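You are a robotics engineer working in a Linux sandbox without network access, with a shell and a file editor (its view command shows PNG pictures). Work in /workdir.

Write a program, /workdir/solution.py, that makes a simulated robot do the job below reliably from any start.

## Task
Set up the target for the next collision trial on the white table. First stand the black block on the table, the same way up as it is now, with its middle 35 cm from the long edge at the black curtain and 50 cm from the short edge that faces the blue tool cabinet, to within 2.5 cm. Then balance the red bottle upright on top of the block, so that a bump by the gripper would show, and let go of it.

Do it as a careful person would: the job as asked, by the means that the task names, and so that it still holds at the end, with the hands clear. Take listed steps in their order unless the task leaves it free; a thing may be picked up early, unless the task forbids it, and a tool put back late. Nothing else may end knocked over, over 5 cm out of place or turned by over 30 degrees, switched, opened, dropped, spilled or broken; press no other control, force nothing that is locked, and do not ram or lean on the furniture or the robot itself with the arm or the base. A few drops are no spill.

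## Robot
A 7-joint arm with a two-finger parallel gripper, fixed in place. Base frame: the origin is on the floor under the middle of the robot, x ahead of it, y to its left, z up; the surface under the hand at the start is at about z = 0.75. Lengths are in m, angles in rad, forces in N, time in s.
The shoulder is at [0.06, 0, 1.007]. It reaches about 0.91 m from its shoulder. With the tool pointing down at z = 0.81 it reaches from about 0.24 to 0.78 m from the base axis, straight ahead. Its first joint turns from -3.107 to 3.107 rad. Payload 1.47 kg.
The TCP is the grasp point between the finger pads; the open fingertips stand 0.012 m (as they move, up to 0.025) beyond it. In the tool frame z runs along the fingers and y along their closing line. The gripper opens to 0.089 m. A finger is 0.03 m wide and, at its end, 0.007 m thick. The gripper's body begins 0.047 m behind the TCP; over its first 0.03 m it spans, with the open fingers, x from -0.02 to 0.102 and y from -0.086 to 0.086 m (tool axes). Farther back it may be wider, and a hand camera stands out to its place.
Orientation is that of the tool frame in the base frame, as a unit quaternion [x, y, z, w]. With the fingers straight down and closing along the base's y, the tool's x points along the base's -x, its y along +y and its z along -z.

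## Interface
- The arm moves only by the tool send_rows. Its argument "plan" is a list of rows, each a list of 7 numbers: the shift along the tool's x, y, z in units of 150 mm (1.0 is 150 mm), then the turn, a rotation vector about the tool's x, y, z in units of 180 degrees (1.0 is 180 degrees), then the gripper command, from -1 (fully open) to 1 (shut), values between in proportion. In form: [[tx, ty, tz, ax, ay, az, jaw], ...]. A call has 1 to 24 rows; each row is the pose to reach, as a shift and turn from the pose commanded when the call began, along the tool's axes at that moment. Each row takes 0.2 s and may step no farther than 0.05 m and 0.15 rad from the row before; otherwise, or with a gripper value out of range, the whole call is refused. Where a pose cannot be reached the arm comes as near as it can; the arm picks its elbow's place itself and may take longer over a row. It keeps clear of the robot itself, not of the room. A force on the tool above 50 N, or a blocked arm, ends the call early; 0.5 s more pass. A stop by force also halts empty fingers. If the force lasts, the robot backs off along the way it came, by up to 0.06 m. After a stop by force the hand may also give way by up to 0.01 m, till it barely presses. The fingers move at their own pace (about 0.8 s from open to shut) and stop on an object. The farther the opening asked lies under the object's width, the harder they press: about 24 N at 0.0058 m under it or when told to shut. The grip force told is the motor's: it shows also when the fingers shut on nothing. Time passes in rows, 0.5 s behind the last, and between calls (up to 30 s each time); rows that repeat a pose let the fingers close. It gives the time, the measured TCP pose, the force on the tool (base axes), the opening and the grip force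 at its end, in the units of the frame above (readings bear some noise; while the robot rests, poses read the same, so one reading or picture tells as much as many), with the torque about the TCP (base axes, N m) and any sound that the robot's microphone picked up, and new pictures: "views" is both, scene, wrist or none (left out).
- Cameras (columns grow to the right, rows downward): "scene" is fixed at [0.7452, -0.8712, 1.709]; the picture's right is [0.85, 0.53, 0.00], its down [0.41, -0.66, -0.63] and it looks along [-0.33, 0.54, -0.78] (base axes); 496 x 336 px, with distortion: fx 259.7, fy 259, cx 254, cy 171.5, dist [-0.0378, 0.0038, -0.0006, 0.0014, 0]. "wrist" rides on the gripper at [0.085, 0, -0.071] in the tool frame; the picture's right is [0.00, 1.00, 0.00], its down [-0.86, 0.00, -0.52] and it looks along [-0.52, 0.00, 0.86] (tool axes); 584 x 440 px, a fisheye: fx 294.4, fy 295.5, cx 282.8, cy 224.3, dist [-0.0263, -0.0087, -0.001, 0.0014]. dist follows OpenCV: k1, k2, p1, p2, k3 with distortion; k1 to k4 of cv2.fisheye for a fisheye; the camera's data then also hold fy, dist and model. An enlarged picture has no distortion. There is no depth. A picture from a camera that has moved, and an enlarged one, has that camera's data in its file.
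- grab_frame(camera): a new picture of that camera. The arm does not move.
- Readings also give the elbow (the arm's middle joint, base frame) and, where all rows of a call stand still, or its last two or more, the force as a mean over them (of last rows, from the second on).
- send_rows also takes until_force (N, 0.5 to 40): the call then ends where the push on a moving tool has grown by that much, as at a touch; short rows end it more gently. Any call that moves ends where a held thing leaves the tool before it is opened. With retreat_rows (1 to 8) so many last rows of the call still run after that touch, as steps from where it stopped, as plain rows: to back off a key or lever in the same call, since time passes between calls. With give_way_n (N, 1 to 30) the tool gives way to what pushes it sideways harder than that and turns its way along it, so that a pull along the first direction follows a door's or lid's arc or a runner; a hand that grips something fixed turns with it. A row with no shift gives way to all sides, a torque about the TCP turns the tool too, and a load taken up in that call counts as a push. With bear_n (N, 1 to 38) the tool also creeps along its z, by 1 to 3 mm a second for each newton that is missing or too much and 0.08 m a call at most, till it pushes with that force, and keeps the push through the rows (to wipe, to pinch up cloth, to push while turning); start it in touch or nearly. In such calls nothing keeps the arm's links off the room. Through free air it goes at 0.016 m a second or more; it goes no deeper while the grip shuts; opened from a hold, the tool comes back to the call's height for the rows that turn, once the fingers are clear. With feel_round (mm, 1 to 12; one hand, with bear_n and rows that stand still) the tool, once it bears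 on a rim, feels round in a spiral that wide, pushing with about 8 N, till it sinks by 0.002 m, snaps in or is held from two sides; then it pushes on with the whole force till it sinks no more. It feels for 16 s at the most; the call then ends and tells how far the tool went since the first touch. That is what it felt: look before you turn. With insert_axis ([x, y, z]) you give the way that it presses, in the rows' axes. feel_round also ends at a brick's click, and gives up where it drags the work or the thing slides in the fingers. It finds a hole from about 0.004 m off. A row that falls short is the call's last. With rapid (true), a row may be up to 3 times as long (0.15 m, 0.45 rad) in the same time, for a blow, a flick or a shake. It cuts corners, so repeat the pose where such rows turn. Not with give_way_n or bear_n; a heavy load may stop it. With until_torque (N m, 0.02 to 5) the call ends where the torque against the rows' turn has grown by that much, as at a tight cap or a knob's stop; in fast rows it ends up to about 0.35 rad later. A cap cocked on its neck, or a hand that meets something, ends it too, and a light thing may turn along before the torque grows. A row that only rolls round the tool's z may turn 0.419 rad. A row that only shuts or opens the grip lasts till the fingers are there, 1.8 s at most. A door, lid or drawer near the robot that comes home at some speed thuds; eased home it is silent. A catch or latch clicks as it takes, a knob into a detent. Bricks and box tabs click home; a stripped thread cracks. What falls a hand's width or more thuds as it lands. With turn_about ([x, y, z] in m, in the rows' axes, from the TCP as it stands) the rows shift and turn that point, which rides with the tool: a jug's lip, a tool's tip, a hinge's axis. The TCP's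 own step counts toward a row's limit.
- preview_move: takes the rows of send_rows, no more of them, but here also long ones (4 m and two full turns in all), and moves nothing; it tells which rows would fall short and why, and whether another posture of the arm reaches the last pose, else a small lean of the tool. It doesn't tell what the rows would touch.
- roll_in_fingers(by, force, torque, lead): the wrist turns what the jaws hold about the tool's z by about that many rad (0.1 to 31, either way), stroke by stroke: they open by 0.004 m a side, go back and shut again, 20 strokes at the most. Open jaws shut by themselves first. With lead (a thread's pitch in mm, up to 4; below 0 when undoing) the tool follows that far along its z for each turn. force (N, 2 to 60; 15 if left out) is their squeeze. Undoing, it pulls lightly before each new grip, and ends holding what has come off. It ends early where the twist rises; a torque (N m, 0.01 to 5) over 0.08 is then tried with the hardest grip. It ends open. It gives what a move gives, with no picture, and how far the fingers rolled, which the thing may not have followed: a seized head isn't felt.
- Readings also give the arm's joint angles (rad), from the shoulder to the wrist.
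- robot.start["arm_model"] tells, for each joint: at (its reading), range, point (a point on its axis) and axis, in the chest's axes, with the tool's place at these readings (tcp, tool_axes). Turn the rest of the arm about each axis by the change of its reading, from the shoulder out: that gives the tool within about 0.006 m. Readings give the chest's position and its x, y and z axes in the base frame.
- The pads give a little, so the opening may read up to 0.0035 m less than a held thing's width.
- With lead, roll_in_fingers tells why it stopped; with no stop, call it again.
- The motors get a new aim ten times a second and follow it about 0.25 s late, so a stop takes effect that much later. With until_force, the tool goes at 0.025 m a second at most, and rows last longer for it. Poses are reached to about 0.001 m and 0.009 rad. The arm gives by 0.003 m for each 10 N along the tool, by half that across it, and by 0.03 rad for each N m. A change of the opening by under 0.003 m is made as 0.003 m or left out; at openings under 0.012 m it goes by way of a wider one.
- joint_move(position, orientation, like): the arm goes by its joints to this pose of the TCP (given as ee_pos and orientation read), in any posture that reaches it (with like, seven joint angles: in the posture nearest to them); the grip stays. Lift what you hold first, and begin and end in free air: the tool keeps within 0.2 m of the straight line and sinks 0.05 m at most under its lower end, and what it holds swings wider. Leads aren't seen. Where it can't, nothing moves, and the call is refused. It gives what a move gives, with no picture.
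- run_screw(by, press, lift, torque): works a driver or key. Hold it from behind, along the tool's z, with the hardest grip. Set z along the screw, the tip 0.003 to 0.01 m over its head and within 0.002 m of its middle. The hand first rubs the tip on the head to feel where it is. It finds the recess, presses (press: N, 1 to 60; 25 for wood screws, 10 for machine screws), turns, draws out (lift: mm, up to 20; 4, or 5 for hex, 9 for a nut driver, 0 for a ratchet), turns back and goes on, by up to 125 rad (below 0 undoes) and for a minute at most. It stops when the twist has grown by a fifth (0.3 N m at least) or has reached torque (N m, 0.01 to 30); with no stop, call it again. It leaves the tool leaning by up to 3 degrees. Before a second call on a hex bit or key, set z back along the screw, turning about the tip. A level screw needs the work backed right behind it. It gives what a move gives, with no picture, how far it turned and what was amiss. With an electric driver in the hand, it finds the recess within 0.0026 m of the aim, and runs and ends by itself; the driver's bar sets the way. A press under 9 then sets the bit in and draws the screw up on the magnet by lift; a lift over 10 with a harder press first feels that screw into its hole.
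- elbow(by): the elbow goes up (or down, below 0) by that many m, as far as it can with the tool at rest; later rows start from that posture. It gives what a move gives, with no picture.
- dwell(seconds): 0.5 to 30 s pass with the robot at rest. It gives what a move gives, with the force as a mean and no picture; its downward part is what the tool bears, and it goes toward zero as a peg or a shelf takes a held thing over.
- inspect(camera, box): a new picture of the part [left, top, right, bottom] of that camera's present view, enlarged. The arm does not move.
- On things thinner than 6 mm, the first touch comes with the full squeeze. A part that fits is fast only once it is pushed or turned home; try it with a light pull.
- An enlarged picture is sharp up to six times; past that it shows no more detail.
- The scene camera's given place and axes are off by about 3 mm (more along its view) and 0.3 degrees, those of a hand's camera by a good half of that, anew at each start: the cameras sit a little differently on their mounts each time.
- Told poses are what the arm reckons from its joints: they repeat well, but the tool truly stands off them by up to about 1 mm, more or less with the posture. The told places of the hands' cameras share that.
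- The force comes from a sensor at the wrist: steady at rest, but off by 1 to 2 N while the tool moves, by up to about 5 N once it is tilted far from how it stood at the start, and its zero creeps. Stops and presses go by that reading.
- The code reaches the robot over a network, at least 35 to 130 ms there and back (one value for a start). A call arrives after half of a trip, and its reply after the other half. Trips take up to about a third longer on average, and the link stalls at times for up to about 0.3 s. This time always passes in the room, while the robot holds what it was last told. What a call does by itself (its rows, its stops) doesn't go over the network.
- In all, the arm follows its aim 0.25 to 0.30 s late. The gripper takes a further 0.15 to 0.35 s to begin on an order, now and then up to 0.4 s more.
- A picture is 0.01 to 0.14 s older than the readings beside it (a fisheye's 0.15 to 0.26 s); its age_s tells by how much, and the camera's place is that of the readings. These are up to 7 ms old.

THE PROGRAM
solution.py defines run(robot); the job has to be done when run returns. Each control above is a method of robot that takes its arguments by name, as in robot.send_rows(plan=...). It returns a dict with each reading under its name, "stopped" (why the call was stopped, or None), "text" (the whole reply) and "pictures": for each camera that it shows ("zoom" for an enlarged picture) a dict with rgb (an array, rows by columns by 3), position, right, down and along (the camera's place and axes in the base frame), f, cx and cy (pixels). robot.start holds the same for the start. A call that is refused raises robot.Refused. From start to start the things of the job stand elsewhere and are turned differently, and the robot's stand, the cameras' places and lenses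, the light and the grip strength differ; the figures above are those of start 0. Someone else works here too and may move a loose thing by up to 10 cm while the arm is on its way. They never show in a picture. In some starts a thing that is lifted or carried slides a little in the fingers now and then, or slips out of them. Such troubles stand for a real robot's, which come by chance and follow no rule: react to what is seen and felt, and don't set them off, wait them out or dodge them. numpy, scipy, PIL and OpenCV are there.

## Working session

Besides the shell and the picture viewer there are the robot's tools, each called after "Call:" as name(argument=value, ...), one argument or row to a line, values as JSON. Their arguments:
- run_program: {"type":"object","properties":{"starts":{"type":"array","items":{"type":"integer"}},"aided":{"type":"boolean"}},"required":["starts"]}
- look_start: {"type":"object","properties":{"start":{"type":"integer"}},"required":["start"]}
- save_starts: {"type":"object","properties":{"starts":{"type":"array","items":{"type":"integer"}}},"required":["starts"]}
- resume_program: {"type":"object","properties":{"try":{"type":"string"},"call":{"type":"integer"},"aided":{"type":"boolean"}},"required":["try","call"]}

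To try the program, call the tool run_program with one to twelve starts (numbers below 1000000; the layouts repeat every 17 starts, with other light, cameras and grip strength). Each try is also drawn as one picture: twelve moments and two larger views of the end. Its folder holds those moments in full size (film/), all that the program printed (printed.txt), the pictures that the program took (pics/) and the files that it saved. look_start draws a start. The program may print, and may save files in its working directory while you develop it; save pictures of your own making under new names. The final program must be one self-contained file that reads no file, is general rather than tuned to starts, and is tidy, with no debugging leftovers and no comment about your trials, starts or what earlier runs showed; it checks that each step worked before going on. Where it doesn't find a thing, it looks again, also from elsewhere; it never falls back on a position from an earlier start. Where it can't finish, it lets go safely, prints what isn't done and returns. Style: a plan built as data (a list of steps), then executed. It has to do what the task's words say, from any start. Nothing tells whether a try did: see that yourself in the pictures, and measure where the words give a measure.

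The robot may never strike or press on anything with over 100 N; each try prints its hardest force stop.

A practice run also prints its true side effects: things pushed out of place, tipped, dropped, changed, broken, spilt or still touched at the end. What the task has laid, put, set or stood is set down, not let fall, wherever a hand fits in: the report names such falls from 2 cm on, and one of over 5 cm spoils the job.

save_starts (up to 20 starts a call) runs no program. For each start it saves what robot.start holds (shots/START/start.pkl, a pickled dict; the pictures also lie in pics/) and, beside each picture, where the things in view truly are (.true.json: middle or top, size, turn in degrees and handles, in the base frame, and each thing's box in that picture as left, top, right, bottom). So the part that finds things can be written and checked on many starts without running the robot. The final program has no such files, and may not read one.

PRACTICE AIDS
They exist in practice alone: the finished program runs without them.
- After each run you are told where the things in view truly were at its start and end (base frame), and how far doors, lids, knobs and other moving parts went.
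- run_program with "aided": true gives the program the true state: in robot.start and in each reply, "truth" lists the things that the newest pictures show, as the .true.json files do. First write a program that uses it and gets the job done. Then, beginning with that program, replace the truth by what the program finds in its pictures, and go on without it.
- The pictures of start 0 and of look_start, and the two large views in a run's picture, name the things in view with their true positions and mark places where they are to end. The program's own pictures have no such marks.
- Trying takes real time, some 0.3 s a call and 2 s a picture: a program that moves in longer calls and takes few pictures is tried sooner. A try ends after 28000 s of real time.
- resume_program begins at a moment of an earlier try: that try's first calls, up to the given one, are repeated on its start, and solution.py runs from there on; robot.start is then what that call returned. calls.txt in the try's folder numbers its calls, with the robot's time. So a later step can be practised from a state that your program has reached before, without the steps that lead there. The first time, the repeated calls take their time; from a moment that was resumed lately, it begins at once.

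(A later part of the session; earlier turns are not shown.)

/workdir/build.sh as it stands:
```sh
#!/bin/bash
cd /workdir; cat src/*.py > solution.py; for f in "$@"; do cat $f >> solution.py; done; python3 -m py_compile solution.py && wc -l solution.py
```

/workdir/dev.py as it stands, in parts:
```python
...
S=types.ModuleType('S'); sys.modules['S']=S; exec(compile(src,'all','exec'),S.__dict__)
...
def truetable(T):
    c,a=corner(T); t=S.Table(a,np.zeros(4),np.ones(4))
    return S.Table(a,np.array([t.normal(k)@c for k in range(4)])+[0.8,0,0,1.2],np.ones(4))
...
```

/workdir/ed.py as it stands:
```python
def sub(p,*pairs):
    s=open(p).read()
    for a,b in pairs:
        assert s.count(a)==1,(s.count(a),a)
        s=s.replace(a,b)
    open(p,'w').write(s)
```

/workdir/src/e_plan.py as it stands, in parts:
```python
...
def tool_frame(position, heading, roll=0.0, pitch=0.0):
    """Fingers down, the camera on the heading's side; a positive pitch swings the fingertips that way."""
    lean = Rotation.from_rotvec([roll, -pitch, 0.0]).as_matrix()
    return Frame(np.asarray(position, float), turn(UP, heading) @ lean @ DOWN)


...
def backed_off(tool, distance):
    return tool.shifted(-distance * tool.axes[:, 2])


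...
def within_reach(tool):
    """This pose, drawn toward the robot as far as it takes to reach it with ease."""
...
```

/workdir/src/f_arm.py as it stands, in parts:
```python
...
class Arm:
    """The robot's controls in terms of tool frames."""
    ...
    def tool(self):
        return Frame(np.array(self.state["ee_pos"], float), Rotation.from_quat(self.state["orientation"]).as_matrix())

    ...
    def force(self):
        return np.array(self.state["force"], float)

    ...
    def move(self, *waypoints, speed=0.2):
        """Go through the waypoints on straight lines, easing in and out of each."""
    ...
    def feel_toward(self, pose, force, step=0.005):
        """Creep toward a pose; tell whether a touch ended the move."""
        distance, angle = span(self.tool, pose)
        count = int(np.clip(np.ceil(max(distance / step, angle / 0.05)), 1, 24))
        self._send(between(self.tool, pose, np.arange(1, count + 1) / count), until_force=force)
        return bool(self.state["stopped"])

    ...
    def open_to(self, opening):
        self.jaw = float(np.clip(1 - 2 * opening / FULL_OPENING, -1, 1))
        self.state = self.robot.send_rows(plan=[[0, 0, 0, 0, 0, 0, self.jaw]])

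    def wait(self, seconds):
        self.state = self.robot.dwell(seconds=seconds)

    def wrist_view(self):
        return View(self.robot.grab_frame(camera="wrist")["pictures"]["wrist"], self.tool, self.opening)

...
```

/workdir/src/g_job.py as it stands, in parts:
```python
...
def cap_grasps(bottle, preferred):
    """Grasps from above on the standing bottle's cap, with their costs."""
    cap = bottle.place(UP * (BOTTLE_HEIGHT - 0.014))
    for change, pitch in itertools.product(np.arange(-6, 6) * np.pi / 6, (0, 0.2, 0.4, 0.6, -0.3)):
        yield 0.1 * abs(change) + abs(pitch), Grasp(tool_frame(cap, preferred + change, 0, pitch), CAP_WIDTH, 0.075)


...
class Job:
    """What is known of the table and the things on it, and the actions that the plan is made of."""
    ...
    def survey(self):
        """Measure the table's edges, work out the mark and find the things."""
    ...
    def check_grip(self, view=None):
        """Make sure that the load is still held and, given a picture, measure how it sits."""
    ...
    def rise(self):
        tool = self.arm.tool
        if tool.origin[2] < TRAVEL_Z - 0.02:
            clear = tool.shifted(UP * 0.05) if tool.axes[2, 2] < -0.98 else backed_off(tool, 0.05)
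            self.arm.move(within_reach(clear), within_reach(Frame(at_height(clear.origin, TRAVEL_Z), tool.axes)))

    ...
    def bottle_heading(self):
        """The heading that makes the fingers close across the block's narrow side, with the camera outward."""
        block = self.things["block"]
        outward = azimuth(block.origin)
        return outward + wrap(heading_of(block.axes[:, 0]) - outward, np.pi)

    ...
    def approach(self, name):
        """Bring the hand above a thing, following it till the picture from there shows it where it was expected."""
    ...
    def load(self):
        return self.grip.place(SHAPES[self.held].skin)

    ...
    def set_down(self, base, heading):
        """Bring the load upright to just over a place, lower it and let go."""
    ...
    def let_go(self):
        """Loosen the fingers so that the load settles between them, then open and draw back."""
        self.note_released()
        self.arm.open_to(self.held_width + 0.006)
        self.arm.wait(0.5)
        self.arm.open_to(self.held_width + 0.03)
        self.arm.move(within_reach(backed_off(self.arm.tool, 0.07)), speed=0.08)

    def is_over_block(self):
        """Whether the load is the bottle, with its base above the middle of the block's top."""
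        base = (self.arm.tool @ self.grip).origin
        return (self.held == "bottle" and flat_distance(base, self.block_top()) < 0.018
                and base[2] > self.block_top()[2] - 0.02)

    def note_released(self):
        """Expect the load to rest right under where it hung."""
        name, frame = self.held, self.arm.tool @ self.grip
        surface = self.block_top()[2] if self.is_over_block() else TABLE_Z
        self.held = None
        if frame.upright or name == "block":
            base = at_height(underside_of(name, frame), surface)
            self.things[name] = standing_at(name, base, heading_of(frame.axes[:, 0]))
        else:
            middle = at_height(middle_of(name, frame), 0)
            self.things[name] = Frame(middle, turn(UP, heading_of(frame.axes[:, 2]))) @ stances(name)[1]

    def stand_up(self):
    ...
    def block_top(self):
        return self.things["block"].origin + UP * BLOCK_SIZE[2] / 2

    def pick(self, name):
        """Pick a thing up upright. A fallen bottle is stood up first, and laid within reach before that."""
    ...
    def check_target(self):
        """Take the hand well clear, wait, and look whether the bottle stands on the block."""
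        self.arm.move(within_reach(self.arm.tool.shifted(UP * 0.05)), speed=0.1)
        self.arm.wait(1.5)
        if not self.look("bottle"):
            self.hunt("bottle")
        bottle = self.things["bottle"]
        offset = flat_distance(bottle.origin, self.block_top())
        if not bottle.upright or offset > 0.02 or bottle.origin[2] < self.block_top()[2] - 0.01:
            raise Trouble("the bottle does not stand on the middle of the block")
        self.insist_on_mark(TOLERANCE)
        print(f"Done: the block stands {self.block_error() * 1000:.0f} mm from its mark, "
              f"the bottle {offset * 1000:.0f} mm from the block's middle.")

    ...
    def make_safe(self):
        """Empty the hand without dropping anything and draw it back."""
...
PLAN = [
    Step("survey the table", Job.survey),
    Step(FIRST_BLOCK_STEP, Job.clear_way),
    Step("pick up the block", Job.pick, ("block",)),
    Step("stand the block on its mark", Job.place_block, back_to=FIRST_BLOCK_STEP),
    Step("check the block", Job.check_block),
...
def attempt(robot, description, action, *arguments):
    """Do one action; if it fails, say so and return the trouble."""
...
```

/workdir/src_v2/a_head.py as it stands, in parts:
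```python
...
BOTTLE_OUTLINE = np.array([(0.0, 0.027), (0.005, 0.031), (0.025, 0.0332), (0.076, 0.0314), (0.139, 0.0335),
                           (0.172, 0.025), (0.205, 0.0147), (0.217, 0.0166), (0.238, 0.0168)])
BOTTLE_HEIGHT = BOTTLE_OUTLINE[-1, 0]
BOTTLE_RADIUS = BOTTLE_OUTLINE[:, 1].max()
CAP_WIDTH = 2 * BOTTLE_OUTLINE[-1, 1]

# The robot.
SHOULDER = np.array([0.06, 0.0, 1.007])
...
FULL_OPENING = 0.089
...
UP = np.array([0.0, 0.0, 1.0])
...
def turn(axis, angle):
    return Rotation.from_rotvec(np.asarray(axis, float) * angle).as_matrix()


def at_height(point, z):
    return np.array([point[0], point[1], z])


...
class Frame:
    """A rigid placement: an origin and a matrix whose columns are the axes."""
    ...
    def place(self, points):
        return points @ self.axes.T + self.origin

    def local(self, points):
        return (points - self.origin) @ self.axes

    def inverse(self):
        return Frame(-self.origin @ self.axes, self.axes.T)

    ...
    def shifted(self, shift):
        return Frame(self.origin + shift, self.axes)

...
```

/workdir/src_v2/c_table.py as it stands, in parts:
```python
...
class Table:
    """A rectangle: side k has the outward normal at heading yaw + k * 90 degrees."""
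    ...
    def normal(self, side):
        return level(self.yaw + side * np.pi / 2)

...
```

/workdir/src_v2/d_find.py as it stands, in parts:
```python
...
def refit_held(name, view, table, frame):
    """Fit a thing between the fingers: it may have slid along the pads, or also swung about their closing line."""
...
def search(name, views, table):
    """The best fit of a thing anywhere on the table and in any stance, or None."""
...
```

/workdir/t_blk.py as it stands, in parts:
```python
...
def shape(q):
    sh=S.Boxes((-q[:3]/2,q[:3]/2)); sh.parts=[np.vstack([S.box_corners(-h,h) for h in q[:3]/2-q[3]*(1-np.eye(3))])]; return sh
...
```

Call:
resume_program(
  try="017_start52001",
  call=98,
  aided=true,
)

```text
start 52001: the program ran to its end; ended at 134 s after 11 calls; force stops 0; side effects: red bottle/cap is still touched; picture: runs/024_start52001/film.png
truly, at the start (base frame, m): block middle [0.176, -0.436, 0.788], turned 47.0 degrees; white table top [0.378, -0.449, 0.75], turned 45.0 degrees; drink bottle middle [0.605, -0.168, 0.867], turned -12.0 degrees; cardboard obstacle middle [0.384, -0.226, 0.85], turned 46.0 degrees; drink bottle cap middle [0.605, -0.168, 0.978], turned -12.0 degrees; cardboard flap middle [0.469, -0.137, 0.814], turned to -0.0 degrees (shut 0.0, open 150.0)
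truly, at the end (base frame, m): block middle [0.499, -0.424, 0.788], turned 47.0 degrees; white table top [0.378, -0.449, 0.75], turned 45.0 degrees; drink bottle middle [0.502, -0.424, 0.957], turned -17.0 degrees; drink bottle cap middle [0.502, -0.424, 1.068], turned -17.0 degrees; cardboard obstacle middle [0.384, -0.226, 0.85], turned 46.0 degrees; cardboard flap middle [0.469, -0.137, 0.814], turned to -0.0 degrees (shut 0.0, open 150.0)
truly, parts that move: cardboard flap turns from 0 (shut) to 150 (open) degrees: -0 at the start, -0 to -0 on the way, -0 at the end
[130.2] resume [ 0.5011 -0.4242  1.0806] [-0.754 -0.    -0.006] w 0.0328 F [-0.9  0.3 -0.6] Tq [-0.04, -0.12, 0.01] bottle [0.502, -0.424, 0.957] 0 cap [0.502, -0.424, 1.068] block [0.499, -0.424, 0.788]
[131.3] wait [ 0.5011 -0.4242  1.0807] [-0.754 -0.    -0.006] w 0.0328 F [-0.7  0.4 -0.7] Tq [-0.06, -0.09, 0.01] bottle [0.502, -0.424, 0.957] 0 cap [0.502, -0.424, 1.068] block [0.499, -0.424, 0.788]
[132.4] wait [ 0.5011 -0.4242  1.0807] [-0.754 -0.    -0.006] w 0.0328 F [-0.5  0.3 -0.7] Tq [-0.05, -0.07, 0.01] bottle [0.502, -0.424, 0.957] 0 cap [0.502, -0.424, 1.068] block [0.499, -0.424, 0.788]
[133.6] wait [ 0.5011 -0.4242  1.0807] [-0.754 -0.    -0.006] w 0.0328 F [-0.8  0.3 -0.5] Tq [-0.05, -0.12, 0.01] bottle [0.502, -0.424, 0.957] 0 cap [0.502, -0.424, 1.068] block [0.499, -0.424, 0.788]
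```

Call:
resume_program(
  try="017_start52001",
  call=100,
  aided=true,
)

```text
start 52001: the program ran to its end; ended at 138 s after 11 calls; force stops 0; side effects: red bottle/cap is still touched; picture: runs/025_start52001/film.png
truly, at the start (base frame, m): block middle [0.176, -0.436, 0.788], turned 47.0 degrees; white table top [0.378, -0.449, 0.75], turned 45.0 degrees; drink bottle middle [0.605, -0.168, 0.867], turned -12.0 degrees; cardboard obstacle middle [0.384, -0.226, 0.85], turned 46.0 degrees; drink bottle cap middle [0.605, -0.168, 0.978], turned -12.0 degrees; cardboard flap middle [0.469, -0.137, 0.814], turned to -0.0 degrees (shut 0.0, open 150.0)
truly, at the end (base frame, m): block middle [0.499, -0.424, 0.788], turned 47.0 degrees; white table top [0.378, -0.449, 0.75], turned 45.0 degrees; drink bottle middle [0.505, -0.42, 0.943], turned -17.0 degrees; drink bottle cap middle [0.504, -0.422, 1.054], turned -17.0 degrees; cardboard obstacle middle [0.384, -0.226, 0.85], turned 46.0 degrees; cardboard flap middle [0.469, -0.137, 0.814], turned to -0.0 degrees (shut 0.0, open 150.0)
truly, parts that move: cardboard flap turns from 0 (shut) to 150 (open) degrees: -0 at the start, -0 to -0 on the way, -0 at the end
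[134.0] resume [ 0.5013 -0.4244  1.0663] [-0.745 -0.    -0.006] w 0.04 F [-0.2  0.5 -0.7] Tq [-0.08, -0.02, 0.01] bottle [0.505, -0.421, 0.943] 1 cap [0.504, -0.422, 1.054] block [0.499, -0.424, 0.788]
[135.2] wait [ 0.5013 -0.4244  1.0664] [-0.745 -0.003 -0.007] w 0.04 F [ 0.1  0.6 -0.6] Tq [-0.09, 0.03, 0.01] bottle [0.505, -0.42, 0.943] 1 cap [0.504, -0.422, 1.054] block [0.499, -0.424, 0.788]
[136.3] wait [ 0.5013 -0.4244  1.0664] [-0.745 -0.003 -0.007] w 0.04 F [-0.1  0.6 -0.7] Tq [-0.1, 0.01, 0.01] bottle [0.505, -0.42, 0.943] 1 cap [0.504, -0.422, 1.054] block [0.499, -0.424, 0.788]
[137.5] wait [ 0.5013 -0.4244  1.0664] [-0.745 -0.003 -0.007] w 0.04 F [-0.1  0.5 -0.7] Tq [-0.07, 0.0, 0.01] bottle [0.505, -0.42, 0.943] 1 cap [0.504, -0.422, 1.054] block [0.499, -0.424, 0.788]
```

```bash
cd /workdir && ls runs/021_start52001/pics | grep png | tr '\n' ' '; python3 - <<'E'
import cv2,numpy as np,glob
rows=[]
for kind in ('wrist','zoom'):
    r=[]
    for t in ('019','020','021'):
        f=sorted(glob.glob(f'runs/{t}_start52001/pics/*{kind}*.png'))
        im=cv2.imread(f[-1]); r.append(cv2.resize(im,(460,int(460*im.shape[0]/im.shape[1]))))
    rows.append(np.hstack(r))
cv2.imwrite('m.png',np.vstack(rows))
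E
```

```text
125_wrist.png 126_zoom.png 129_wrist.png 130_zoom.png 132_wrist.png 133_zoom.png 135_wrist.png 136_zoom.png 
```

View /workdir/m.png

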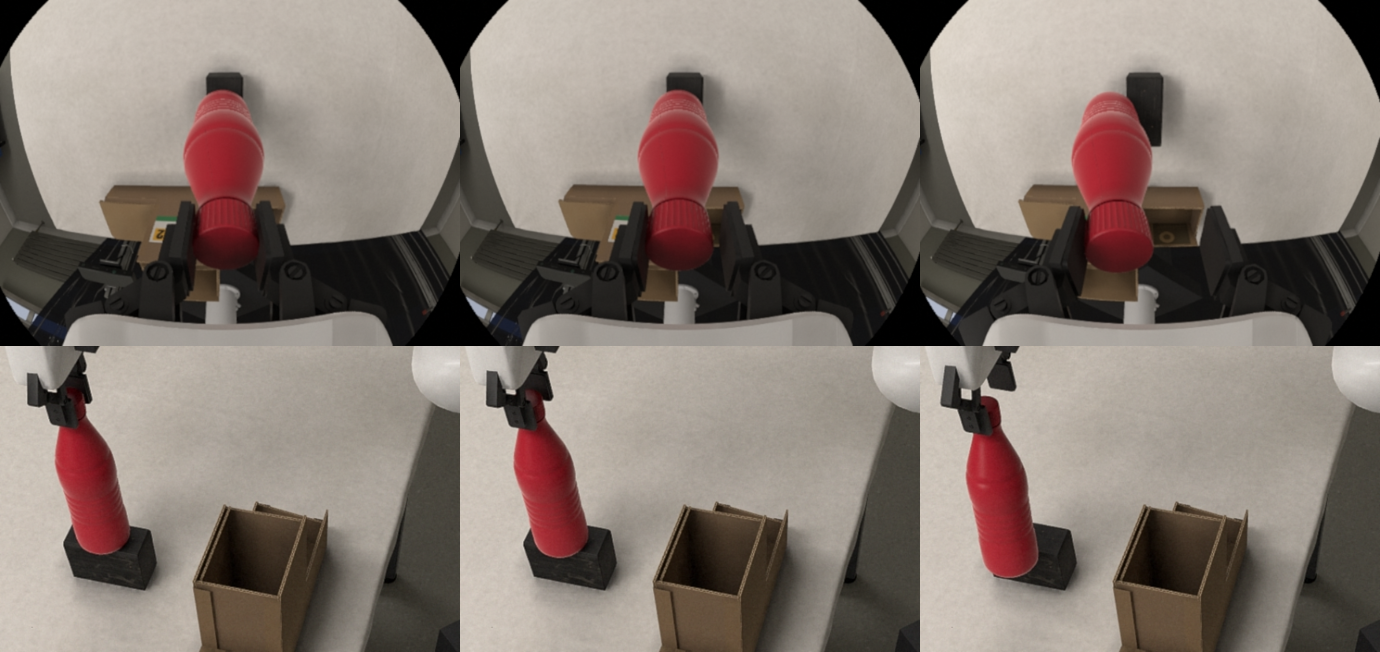

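```bash
cd /workdir && cat > mkexp.sh <<'X'
#!/bin/bash
cat > hook_exp.py <<E

def DEVHOOK(robot, log):
    arm=Arm(robot); arm.jaw=1.0 if arm.opening<0.035 else 1-2*(CAP_WIDTH+0.006)/FULL_OPENING
    def shot(tag):
        o=robot.grab_frame(camera='wrist'); T={t['name']:t for t in o.get('truth') or []}
        b=T.get('drink bottle',{}); c=T.get('drink bottle cap',{})
        print(tag,np.round(arm.tool.origin,3),'w',arm.opening,'Fz',arm.force[2],'bottle',b.get('centre'),b.get('tilt'),'cap',c.get('centre'))
    def op(w): arm.open_to(w); shot(f'open {w}')
    def mv(x,y,z): arm.move(arm.tool.shifted(arm.tool.axes@np.array([x,y,0])+UP*z),speed=0.03); shot(f'move {x} {y} {z}')
    def feel(z,f=3): t=arm.feel_toward(arm.tool.shifted(UP*z),force=f,step=0.002); shot(f'feel {z} {t}')
    def roll(a): arm.move(Frame(arm.tool.origin,turn(UP,a)@arm.tool.axes),speed=0.1); shot(f'roll {a}')
    $1
    return True
E
./build.sh devtail.py hook_exp.py
X
chmod +x mkexp.sh; ./mkexp.sh "feel(-0.004); op(0.046); feel(-0.006); op(0.052); op(0.064); mv(0,0,0.06)"; grep -h "stopped in row" runs/01[3458]_*/log.txt | grep "w0.03[23]" | sed -e 's/.*send_rows [0-9]* \[[^,]*,[^,]*, \([0-9.]*\)\].*/\1/' | sort -n | tr '\n' ' '
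```

```text
1513 solution.py
0.9736 0.9737 0.9737 0.9738 0.9739 0.9741 0.9741 0.9742 0.9743 0.9743 1.0487 1.0489 1.049 1.049 1.0491 1.0492 1.0493 1.0493 1.0494 1.0494 1.0494 1.0496 1.0496 1.0496 1.0496 1.0496 1.0496 1.0496 1.0497 1.0498 1.0498 1.0499 1.05 1.0502 1.0526 1.0541 
```

Call:
resume_program(
  try="017_start52001",
  call=101,
  aided=true,
)

```text
start 52001: the program ran to its end; ended at 145 s after 12 calls; force stops 0; side effects: none; picture: runs/026_start52001/film.png
truly, at the start (base frame, m): block middle [0.176, -0.436, 0.788], turned 47.0 degrees; white table top [0.378, -0.449, 0.75], turned 45.0 degrees; drink bottle middle [0.605, -0.168, 0.867], turned -12.0 degrees; cardboard obstacle middle [0.384, -0.226, 0.85], turned 46.0 degrees; drink bottle cap middle [0.605, -0.168, 0.978], turned -12.0 degrees; cardboard flap middle [0.469, -0.137, 0.814], turned to -0.0 degrees (shut 0.0, open 150.0)
truly, at the end (base frame, m): block middle [0.499, -0.424, 0.788], turned 47.0 degrees; white table top [0.378, -0.449, 0.75], turned 45.0 degrees; drink bottle middle [0.507, -0.418, 0.943], turned -17.0 degrees; drink bottle cap middle [0.507, -0.418, 1.053], turned -17.0 degrees; cardboard obstacle middle [0.384, -0.226, 0.85], turned 46.0 degrees; cardboard flap middle [0.469, -0.137, 0.814], turned to -0.0 degrees (shut 0.0, open 150.0)
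truly, parts that move: cardboard flap turns from 0 (shut) to 150 (open) degrees: -0 at the start, -0 to -0 on the way, -0 at the end
[136.3] feel -0.004 False [ 0.501 -0.424  1.063] w 0.04 Fz 0.1 bottle [0.505, -0.42, 0.944] 1 cap [0.503, -0.421, 1.054]
[137.5] open 0.046 [ 0.501 -0.424  1.063] w 0.0461 Fz 0.1 bottle [0.506, -0.419, 0.943] 0 cap [0.506, -0.419, 1.054]
[138.9] feel -0.006 False [ 0.501 -0.424  1.056] w 0.0461 Fz -0.1 bottle [0.507, -0.419, 0.943] 0 cap [0.507, -0.419, 1.053]
[140.2] open 0.052 [ 0.501 -0.424  1.056] w 0.0518 Fz 0.0 bottle [0.507, -0.418, 0.943] 0 cap [0.507, -0.418, 1.053]
[141.4] open 0.064 [ 0.501 -0.424  1.056] w 0.0641 Fz 0.1 bottle [0.507, -0.418, 0.943] 0 cap [0.507, -0.418, 1.053]
[144.9] move 0 0 0.06 [ 0.501 -0.424  1.116] w 0.0641 Fz -0.2 bottle [0.507, -0.418, 0.943] 0 cap [0.507, -0.418, 1.053]
```

```bash
cd /workdir && cat > hook_depth.py <<'E'

def DEVHOOK(robot, log):
    job=Job(robot); job.survey(); arm=job.arm; job.approach('bottle')
    def cap():
        o=robot.grab_frame(camera='wrist'); T={t['name']:t for t in o.get('truth') or []}
        return np.array(T['drink bottle cap']['centre']),np.array(T['drink bottle']['centre']),T['drink bottle'].get('tilt')
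    arm.open_to(0.07); h=arm.heading; out=[]
    for i,d in enumerate((0,4,7,9,11,12,13,14,15,17,13,12)):
        c,b,t=cap()
        if t>3: break
        pose=tool_frame(at_height(b,0.974+d/1000),h+0.13*(i%4))
        arm.move(pose,speed=0.08); arm.open_to(0.0)
        arm.move(pose.shifted(UP*0.015),speed=0.06); arm.feel_toward(pose.shifted(-UP*0.01),force=3,step=0.002)
        c0,_,_=cap(); arm.open_to(CAP_WIDTH+0.006); arm.open_to(CAP_WIDTH+0.014); c1,_,t=cap()
        out.append(f'{d}:{(c1-c0)@arm.tool.axes[:,1]*1000:.0f}/{t}')
        arm.move(Frame(at_height(arm.tool.origin,0.972),arm.tool.axes),speed=0.04); arm.open_to(0.06)
    print(' '.join(out))
    job.rise()
    return True
E
./build.sh devtail.py hook_depth.py
```

```text
1519 solution.py
```

Call:
run_program(
  starts=[52001,0,2],
  aided=true,
)

```text
start 52001: the program ran to its end; ended at 179 s after 150 calls; force stops 0; side effects: none; picture: runs/027_start52001/film.png
truly, at the start (base frame, m): block middle [0.176, -0.436, 0.788], turned 47.0 degrees; white table top [0.378, -0.449, 0.75], turned 45.0 degrees; drink bottle middle [0.605, -0.168, 0.867], turned -12.0 degrees; cardboard obstacle middle [0.384, -0.226, 0.85], turned 46.0 degrees; drink bottle cap middle [0.605, -0.168, 0.978], turned -12.0 degrees; cardboard flap middle [0.469, -0.137, 0.814], turned to -0.0 degrees (shut 0.0, open 150.0)
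truly, at the end (base frame, m): block middle [0.176, -0.436, 0.788], turned 47.0 degrees; white table top [0.378, -0.449, 0.75], turned 45.0 degrees; drink bottle middle [0.612, -0.16, 0.867], turned -12.0 degrees; drink bottle cap middle [0.612, -0.16, 0.978], turned -12.0 degrees; cardboard flap middle [0.469, -0.137, 0.814], turned to -0.0 degrees (shut 0.0, open 150.0); cardboard obstacle middle [0.384, -0.226, 0.85], turned 46.0 degrees
truly, parts that move: cardboard flap turns from 0 (shut) to 150 (open) degrees: -0 at the start, -0 to -0 on the way, -0 at the end; depth camera turns from 5 (shut) to -20 (open) degrees: 5 at the start, 5 to 5 on the way, 5 at the end
[176.5] 0:-1/0 4:1/0 7:-0/0 9:-1/0 11:0/0 12:1/0 13:-0/0 14:-1/0 15:1/0 17:0/0 13:-0/0 12:-1/0

start 0: the program ran to its end; ended at 192 s after 150 calls; force stops 0; side effects: none; picture: runs/027_start0/film.png
truly, at the start (base frame, m): block middle [0.362, -0.383, 0.788], turned 92.0 degrees; white table top [0.485, -0.05, 0.75], turned 90.0 degrees; drink bottle middle [0.347, 0.341, 0.867], turned -174.0 degrees; cardboard obstacle middle [0.331, -0.012, 0.85], turned 92.0 degrees
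truly, at the end (base frame, m): block middle [0.362, -0.383, 0.788], turned 92.0 degrees; white table top [0.485, -0.05, 0.75], turned 90.0 degrees; drink bottle middle [0.343, 0.342, 0.867], turned -174.0 degrees; drink bottle cap middle [0.343, 0.342, 0.978], turned -174.0 degrees; cardboard flap middle [0.329, 0.111, 0.814], turned to -0.0 degrees (shut 0.0, open 150.0)
truly, parts that move: cardboard flap turns from 0 (shut) to 150 (open) degrees: -0 at the start, -0 to -0 on the way, -0 at the end; depth camera turns from 5 (shut) to -20 (open) degrees: 5 at the start, 5 to 5 on the way, 5 at the end
[189.3] 0:-1/0 4:-1/0 7:2/0 9:-2/0 11:1/0 12:-1/0 13:0/0 14:1/0 15:1/0 17:-0/0 13:-1/0 12:0/0

start 2: the program ran to its end; ended at 183 s after 149 calls; force stops 0; side effects: none; picture: runs/027_start2/film.png
truly, at the start (base frame, m): block middle [0.082, -0.41, 0.788], turned 47.0 degrees; white table top [0.414, -0.414, 0.75], turned 45.0 degrees; drink bottle middle [0.518, 0.011, 0.867], turned 96.0 degrees; cardboard obstacle middle [0.305, -0.206, 0.85], turned 46.0 degrees; cardboard flap middle [0.39, -0.118, 0.814], turned to -0.0 degrees (shut 0.0, open 150.0); drink bottle cap middle [0.518, 0.011, 0.978], turned 96.0 degrees
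truly, at the end (base frame, m): block middle [0.082, -0.41, 0.788], turned 47.0 degrees; white table top [0.414, -0.414, 0.75], turned 45.0 degrees; drink bottle middle [0.517, 0.006, 0.867], turned 97.0 degrees; drink bottle cap middle [0.517, 0.006, 0.978], turned 97.0 degrees; cardboard flap middle [0.39, -0.118, 0.814], turned to -0.0 degrees (shut 0.0, open 150.0); depth camera middle [0.429, 0.21, 0.783], turned to 5.0 degrees (shut 5.0, open -20.0)
truly, parts that move: cardboard flap turns from 0 (shut) to 150 (open) degrees: -0 at the start, -0 to -0 on the way, -0 at the end; depth camera turns from 5 (shut) to -20 (open) degrees: 5 at the start, 5 to 5 on the way, 5 at the end
[180.0] 0:0/0 4:-1/0 7:-1/0 9:1/0 11:0/0 12:1/0 13:6/0 14:1/0 15:1/0 17:1/0 13:-1/0 12:1/0
```

```bash
cd /workdir && python3 - <<'E'
import glob,re,numpy as np
out=[]
for d in sorted(glob.glob('runs/01[3458]_*')):
    tcp=None; v=[]
    for l in open(d+'/log.txt'):
        m=re.search(r'send_rows \d+ \[([^\]]*)\]',l)
        if m: tcp=np.array(eval(m.group(1)))
        m=re.search(r'refit_held bottle \[([^\]]*)\].*?TRUE \[([^\]]*)\]',l)
        if m: v.append((tcp[2]-eval(m.group(1))[2]-0.105)*1000)
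    out.append(f'{d[5:].replace("_start","/")}:{min(v):.0f}..{max(v):.0f}')
print(' '.join(out))
from ed import sub
sub('src/g_job.py',
('''        """Loosen the fingers so that the load settles between them, then open and draw back."""
        self.note_released()
        self.arm.open_to(self.held_width + 0.006)
        self.arm.wait(0.5)
        self.arm.open_to(self.held_width + 0.03)
        self.arm.move(within_reach(backed_off(self.arm.tool, 0.07)), speed=0.08)
''','''        """Loosen the fingers so that the load settles between them, then open and draw back."""
        name = self.held
        self.note_released()
        self.arm.open_to(self.held_width + 0.006)
        self.arm.wait(0.5)
        if name == "bottle" and self.things[name].upright:
            self.free_cap()
        self.arm.open_to(self.held_width + 0.03)
        self.arm.move(within_reach(backed_off(self.arm.tool, 0.07)), speed=0.08)

    def free_cap(self):
        """Open by stages till the cap is seen clear of both fingers; sinking the hand strips it off one of them."""
        cap = self.things["bottle"].place(CAP_GRIP)
        held_at = self.grip.place(CAP_GRIP)[1]
        sink = min(self.arm.tool.origin[2] - cap[2], 0.025)
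        for play in (0.012, 0.018, 0.024):
            if sink > 0.005:
                self.arm.feel_toward(self.arm.tool.shifted(-UP * sink), force=3, step=0.002)
            self.arm.open_to(CAP_WIDTH + play)
            view = self.arm.wrist_view()
            bottle = refit_held("bottle", view, self.table, self.things["bottle"]).frame
            if abs(view.tool.local(bottle.place(CAP_GRIP))[1] - held_at) < play / 2 - 0.002:
                return
            sink = 0.007
'''),
('''    cap = bottle.place(UP * (BOTTLE_HEIGHT - 0.014))
''','''    cap = bottle.place(CAP_GRIP)
'''),
('''or offset > 0.02 or''','''or offset > 0.015 or'''))
sub('src/a_head.py',
('''CAP_WIDTH = 2 * BOTTLE_OUTLINE[-1, 1]
''','''CAP_WIDTH = 2 * BOTTLE_OUTLINE[-1, 1]
CAP_GRIP = np.array([0.0, 0.0, BOTTLE_HEIGHT - 0.014])
'''))
E
cat > t_cling.py <<'E'
from dev import *
T=None
for t,f in (('023',0),('019',0),('020',0),('021',0),('026',0),('026',1),('026',2),('026',3),('026',4)):
    p=sorted(glob.glob(f'runs/{t}_start52001/p*.pkl')); p=[q for q in p if 'wrist' in pickle.load(open(q,'rb'))['pictures']][f]
    v=load(p); T=T or load(sorted(glob.glob('runs/018_start52001/p*.pkl'))[-1]).truth; tb=truetable(T)
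    b=S.Frame(np.array([0.502,-0.424,0.847 if t=='023' else 0.826]),np.eye(3)); s=S.refit_held('bottle',v,tb,b)
    print(t,f,v.opening,'cap y mm',round(v.tool.local(s.frame.place(S.CAP_GRIP))[1]*1000,1),f'm{s.match:.2f}','true',round(v.tool.local(np.array(v.truth['drink bottle cap']['centre']))[1]*1000,1))
E
python3 t_cling.py
```

```text
013/102:3..5 013/103:-2..4 013/104:-3..3 013/105:4..6 013/106:6..7 013/107:5..7 013/108:-1..3 013/109:4..5 013/110:5..7 013/111:4..5 013/113:2..4 013/114:6..9 014/0:-2..0 014/13:4..6 014/15:9..16 014/2:-2..4 014/5:-1..2 014/6:2..5 014/7:1..3 014/8:5..7 015/110:5..6 015/25:1..3 015/42:5..7 015/59:7..9 015/8:6..6 018/52001:4..8
023 0 0.0328 cap y mm 0.3 m0.99 true -0.3
019 0 0.0328 cap y mm 0.5 m0.98 true 0.1
020 0 0.04 cap y mm -3.1 m0.97 true -3.6
021 0 0.0641 cap y mm -22.0 m0.80 true -14.9
026 0 0.04 cap y mm -3.6 m0.97 true -3.8
026 1 0.0461 cap y mm -5.7 m0.98 true -7.3
026 2 0.0461 cap y mm -5.7 m0.98 true -7.9
026 3 0.0518 cap y mm -6.6 m0.98 true -8.7
026 4 0.0641 cap y mm -6.6 m0.98 true -8.7
```

```bash
cd /workdir && cat > hook_rel.py <<'E'

def DEVHOOK(robot, log):
    job=Job(robot); arm=job.arm; arm.jaw=1.0
    arm.wait(0.5)
    a=np.radians(-45); c=np.array([0.378,-0.449,0.75])+turn(UP,a)@[-0.285,0.6,0]; t=Table(a,np.zeros(4),np.ones(4))
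    job.table=Table(a,np.array([t.normal(k)@c for k in range(4)])+[0.8,0,0,1.2],np.ones(4))
    job.mark=np.array([0.495,-0.424,0.75]); job.things['block']=Frame(np.array([0.499,-0.424,0.788]),turn(UP,np.radians(137)))
    job.held,job.held_width='bottle',CAP_WIDTH; job.grip=job.first_grip=arm.tool.inverse()@Frame(np.array([0.502,-0.424,0.826]),np.eye(3))
    job.let_go(); job.check_target()
    return True
E
./build.sh devtail.py hook_rel.py
```

```text
1529 solution.py
```

Call:
resume_program(
  try="017_start52001",
  call=99,
  aided=true,
)

```text
start 52001: the program ran to its end; ended at 147 s after 11 calls; force stops 0; side effects: none; picture: runs/028_start52001/film.png
truly, at the start (base frame, m): block middle [0.176, -0.436, 0.788], turned 47.0 degrees; white table top [0.378, -0.449, 0.75], turned 45.0 degrees; drink bottle middle [0.605, -0.168, 0.867], turned -12.0 degrees; cardboard obstacle middle [0.384, -0.226, 0.85], turned 46.0 degrees; drink bottle cap middle [0.605, -0.168, 0.978], turned -12.0 degrees; cardboard flap middle [0.469, -0.137, 0.814], turned to -0.0 degrees (shut 0.0, open 150.0)
truly, at the end (base frame, m): block middle [0.499, -0.424, 0.788], turned 47.0 degrees; white table top [0.378, -0.449, 0.75], turned 45.0 degrees; drink bottle middle [0.503, -0.423, 0.943], turned -17.0 degrees; drink bottle cap middle [0.503, -0.423, 1.053], turned -17.0 degrees; cardboard obstacle middle [0.384, -0.226, 0.85], turned 46.0 degrees; cardboard flap middle [0.469, -0.137, 0.814], turned to -0.0 degrees (shut 0.0, open 150.0)
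truly, parts that move: cardboard flap turns from 0 (shut) to 150 (open) degrees: -0 at the start, -0 to -0 on the way, -0 at the end
[147.3] Done: the block stands 4 mm from its mark, the bottle 2 mm from the block's middle.
```

```bash
cd /workdir && cut -c1-140 runs/028_start52001/log.txt | sed -e 's/ q\[.*//' ; cat > hook_depth2.py <<'E'

def DEVHOOK(robot, log):
    """repeated shallow grips on the block, released by the program's own set_down"""
    job=Job(robot); arm=job.arm
    for s in PLAN:
        while attempt(robot,s.name,s.action,job,*s.arguments) is not None:
            job.make_safe()
            if s.back_to: job.pick('bottle' if 'bottle' in s.back_to else 'block')
    def true():
        o=robot.grab_frame(camera='wrist'); T={t['name']:t for t in o.get('truth') or []}
        return np.array(T['drink bottle']['centre']),T['drink bottle'].get('tilt')
    out=[]
    for i,d in enumerate(np.linspace(12,14,12)):
        b,t=true()
        if t>3: print('FELL'); break
        h=job.bottle_heading()+0.04*(i%3)
        pose=tool_frame(at_height(b,1.05+d/1000),h)
        arm.move(pose.shifted(UP*0.05),pose,speed=0.08); arm.open_to(0.0)
        job.things.pop('bottle'); job.held,job.held_width='bottle',CAP_WIDTH; job.grip=job.first_grip=arm.tool.inverse()@Frame(at_height(b,0.826),np.eye(3))
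        arm.move(pose.shifted(UP*0.02),speed=0.06); job.check_grip(arm.wrist_view())
        job.set_down(job.block_top(),h)
        b,t=true(); out.append(f'{d:.1f}:{(b-job.block_top())@arm.tool.axes[:,1]*1000:.0f}/{t}')
    print(' '.join(out))
    return True
E
./build.sh devtail.py hook_depth2.py
```

```text
  #1 t133.9 dwell 0 [0.5014, -0.4243, 1.0665] w0.0328 F[-0.1, 0.5, -0.1]
  #2 t135.1 send_rows 1 [0.5014, -0.4244, 1.0665] w0.04 F[0.1, 0.6, -0.3]
  #3 t136.1 dwell 0 [0.5013, -0.4244, 1.0666] w0.04 F[-0.1, 0.7, -0.5]
  #4 t138.5 send_rows 9 [0.5012, -0.4244, 1.0499] w0.04 F[-0.4, 0.1, -0.1]
  #5 t139.7 send_rows 1 [0.5012, -0.4244, 1.0499] w0.0461 F[-0.4, 0.2, -0.2]
  #6 picture ['wrist']
      refit_held bottle [0.499, -0.422, 0.939] h-0 tilt0.0 m0.98 s0.89 TRUE [0.503, -0.423, 0.943] tilt0
  #7 t141.3 send_rows 1 [0.5012, -0.4244, 1.0499] w0.0641 F[-0.5, 0.3, -0.1]
  #8 t143.4 send_rows 8 [0.4792, -0.4034, 1.1199] w0.0641 F[-0.3, 0.2, -0.6]
  #9 t145.2 send_rows 6 [0.458, -0.383, 1.17] w0.0641 F[-0.4, 0.0, -0.8]
  #10 t147.3 dwell 0 [0.4581, -0.383, 1.1697] w0.0641 F[-0.5, -0.2, -0.7]
  #11 picture ['wrist']
      search obstacle [0.382, -0.22, 0.75] h47 tilt0.0 m0.80 s0.53 TRUE [0.384, -0.226, 0.85] tilt0
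      refit bottle [0.501, -0.423, 0.945] h-0 tilt0.0 m0.95 s0.79 TRUE [0.503, -0.423, 0.943] tilt0
>> Done: the block stands 4 mm from its mark, the bottle 2 mm from the block's middle.
1543 solution.py
```

Call:
run_program(
  starts=[52001,0,2,7],
  aided=true,
)

```text
start 52001: the program ran to its end; ended at 324 s after 254 calls; force stops 0; side effects: none; picture: runs/029_start52001/film.png
truly, at the start (base frame, m): block middle [0.176, -0.436, 0.788], turned 47.0 degrees; white table top [0.378, -0.449, 0.75], turned 45.0 degrees; drink bottle middle [0.605, -0.168, 0.867], turned -12.0 degrees; cardboard obstacle middle [0.384, -0.226, 0.85], turned 46.0 degrees; drink bottle cap middle [0.605, -0.168, 0.978], turned -12.0 degrees; cardboard flap middle [0.469, -0.137, 0.814], turned to -0.0 degrees (shut 0.0, open 150.0)
truly, at the end (base frame, m): block middle [0.5, -0.425, 0.788], turned 47.0 degrees; white table top [0.378, -0.449, 0.75], turned 45.0 degrees; drink bottle middle [0.502, -0.422, 0.943], turned -13.0 degrees; drink bottle cap middle [0.502, -0.422, 1.053], turned -13.0 degrees; cardboard obstacle middle [0.384, -0.226, 0.85], turned 46.0 degrees; cardboard flap middle [0.469, -0.137, 0.814], turned to -0.0 degrees (shut 0.0, open 150.0)
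truly, parts that move: cardboard flap turns from 0 (shut) to 150 (open) degrees: -0 at the start, -0 to -0 on the way, -0 at the end; depth camera turns from 5 (shut) to -20 (open) degrees: 5 at the start, 5 to 5 on the way, 5 at the end
[95.6] Done: the block stands 3 mm from its mark, the bottle 3 mm from the block's middle.
[323.5] 12.0:-1/0 12.2:-1/0 12.4:-1/0 12.5:0/0 12.7:-1/0 12.9:-1/0 13.1:-1/0 13.3:2/0 13.5:-2/0 13.6:-1/0 13.8:-1/0 14.0:-3/0

start 0: the program ran to its end; ended at 333 s after 254 calls; force stops 0; side effects: none; picture: runs/029_start0/film.png
truly, at the start (base frame, m): block middle [0.362, -0.383, 0.788], turned 92.0 degrees; white table top [0.485, -0.05, 0.75], turned 90.0 degrees; drink bottle middle [0.347, 0.341, 0.867], turned -174.0 degrees; cardboard obstacle middle [0.331, -0.012, 0.85], turned 92.0 degrees
truly, at the end (base frame, m): block middle [0.549, 0.051, 0.788], turned 92.0 degrees; white table top [0.485, -0.05, 0.75], turned 90.0 degrees; drink bottle middle [0.549, 0.051, 0.943], turned -176.0 degrees; drink bottle cap middle [0.549, 0.051, 1.053], turned -176.0 degrees; cardboard flap middle [0.329, 0.111, 0.814], turned to -0.0 degrees (shut 0.0, open 150.0); cardboard obstacle middle [0.331, -0.012, 0.85], turned 92.0 degrees
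truly, parts that move: cardboard flap turns from 0 (shut) to 150 (open) degrees: -0 at the start, -0 to -0 on the way, -0 at the end; depth camera turns from 5 (shut) to -20 (open) degrees: 5 at the start, 5 to 5 on the way, 5 at the end
[100.0] Done: the block stands 2 mm from its mark, the bottle 1 mm from the block's middle.
[333.2] 12.0:-1/0 12.2:-1/0 12.4:-0/0 12.5:-1/0 12.7:-2/0 12.9:-1/0 13.1:-1/0 13.3:-1/0 13.5:-2/0 13.6:-1/0 13.8:-1/0 14.0:-1/0

start 2: the program ran to its end; ended at 361 s after 277 calls; force stops 0; side effects: none; picture: runs/029_start2/film.png
truly, at the start (base frame, m): block middle [0.082, -0.41, 0.788], turned 47.0 degrees; white table top [0.414, -0.414, 0.75], turned 45.0 degrees; drink bottle middle [0.518, 0.011, 0.867], turned 96.0 degrees; cardboard obstacle middle [0.305, -0.206, 0.85], turned 46.0 degrees; cardboard flap middle [0.39, -0.118, 0.814], turned to -0.0 degrees (shut 0.0, open 150.0); drink bottle cap middle [0.518, 0.011, 0.978], turned 96.0 degrees
truly, at the end (base frame, m): block middle [0.534, -0.386, 0.788], turned 48.0 degrees; white table top [0.414, -0.414, 0.75], turned 45.0 degrees; drink bottle middle [0.535, -0.386, 0.943], turned 94.0 degrees; drink bottle cap middle [0.535, -0.386, 1.053], turned 94.0 degrees; cardboard obstacle middle [0.305, -0.206, 0.85], turned 46.0 degrees; cardboard flap middle [0.39, -0.118, 0.814], turned to -0.0 degrees (shut 0.0, open 150.0)
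truly, parts that move: cardboard flap turns from 0 (shut) to 150 (open) degrees: -0 at the start, -0 to -0 on the way, -0 at the end; depth camera turns from 5 (shut) to -20 (open) degrees: 5 at the start, 5 to 5 on the way, 5 at the end
[32.3] Could not stand the block on its mark: the block has slid 39 mm in the fingers.
[127.6] Done: the block stands 3 mm from its mark, the bottle 2 mm from the block's middle.
[361.0] 12.0:0/0 12.2:1/0 12.4:1/0 12.5:1/0 12.7:1/0 12.9:1/0 13.1:-5/0 13.3:0/0 13.5:2/0 13.6:2/0 13.8:2/0 14.0:1/0

start 7: the program ran to its end; ended at 338 s after 252 calls; force stops 0; side effects: none; picture: runs/029_start7/film.png
truly, at the start (base frame, m): block middle [0.506, -0.368, 0.788], turned 92.0 degrees; white table top [0.485, 0.0, 0.75], turned 90.0 degrees; drink bottle middle [0.536, 0.382, 0.867], turned -93.0 degrees; cardboard obstacle middle [0.364, 0.074, 0.85], turned 91.0 degrees; cardboard flap middle [0.362, 0.197, 0.814], turned to -0.0 degrees (shut 0.0, open 150.0)
truly, at the end (base frame, m): block middle [0.552, 0.104, 0.788], turned 92.0 degrees; white table top [0.485, 0.0, 0.75], turned 90.0 degrees; drink bottle middle [0.554, 0.104, 0.943], turned -93.0 degrees; drink bottle cap middle [0.554, 0.104, 1.053], turned -93.0 degrees; cardboard obstacle middle [0.364, 0.074, 0.85], turned 91.0 degrees; cardboard flap middle [0.362, 0.197, 0.814], turned to -0.0 degrees (shut 0.0, open 150.0)
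truly, parts that move: cardboard flap turns from 0 (shut) to 150 (open) degrees: -0 at the start, -0 to -0 on the way, -0 at the end
[102.8] Done: the block stands 2 mm from its mark, the bottle 3 mm from the block's middle.
[338.2] 12.0:3/0 12.2:0/0 12.4:-3/0 12.5:-2/0 12.7:1/0 12.9:0/0 13.1:0/0 13.3:-0/0 13.5:0/0 13.6:0/0 13.8:0/0 14.0:1/0
```

```bash
cd /workdir && ./build.sh && awk 'length>120{print FILENAME": "FNR": "length}' solution.py; grep -nE 'DEVHOOK|truth|pickle|open\(|_pk' solution.py; sed -n '/def let_go/,/def is_over_block/p' solution.py; ls runs | sed 's/.*start//' | sort -nu | tr '\n' ' '
```

```text
1471 solution.py
    def let_go(self):
        """Loosen the fingers so that the load settles between them, then open and draw back."""
        name = self.held
        self.note_released()
        self.arm.open_to(self.held_width + 0.006)
        self.arm.wait(0.5)
        if name == "bottle" and self.things[name].upright:
            self.free_cap()
        self.arm.open_to(self.held_width + 0.03)
        self.arm.move(within_reach(backed_off(self.arm.tool, 0.07)), speed=0.08)

    def free_cap(self):
        """Open by stages till the cap is seen clear of both fingers; sinking the hand strips it off one of them."""
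        cap = self.things["bottle"].place(CAP_GRIP)
        held_at = self.grip.place(CAP_GRIP)[1]
        sink = min(self.arm.tool.origin[2] - cap[2], 0.025)
        for play in (0.012, 0.018, 0.024):
            if sink > 0.005:
                self.arm.feel_toward(self.arm.tool.shifted(-UP * sink), force=3, step=0.002)
            self.arm.open_to(CAP_WIDTH + play)
            view = self.arm.wrist_view()
            bottle = refit_held("bottle", view, self.table, self.things["bottle"]).frame
            if abs(view.tool.local(bottle.place(CAP_GRIP))[1] - held_at) < play / 2 - 0.002:
                return
            sink = 0.007

    def is_over_block(self):
0 1 2 3 4 5 6 7 8 9 11 12 13 14 15 16 25 27 42 59 102 103 104 105 106 107 108 109 110 111 113 114 200 201 202 203 204 205 206 207 208 209 210 211 212 213 214 215 216 4711 31337 52001 77777 123456 640213 900001 
```

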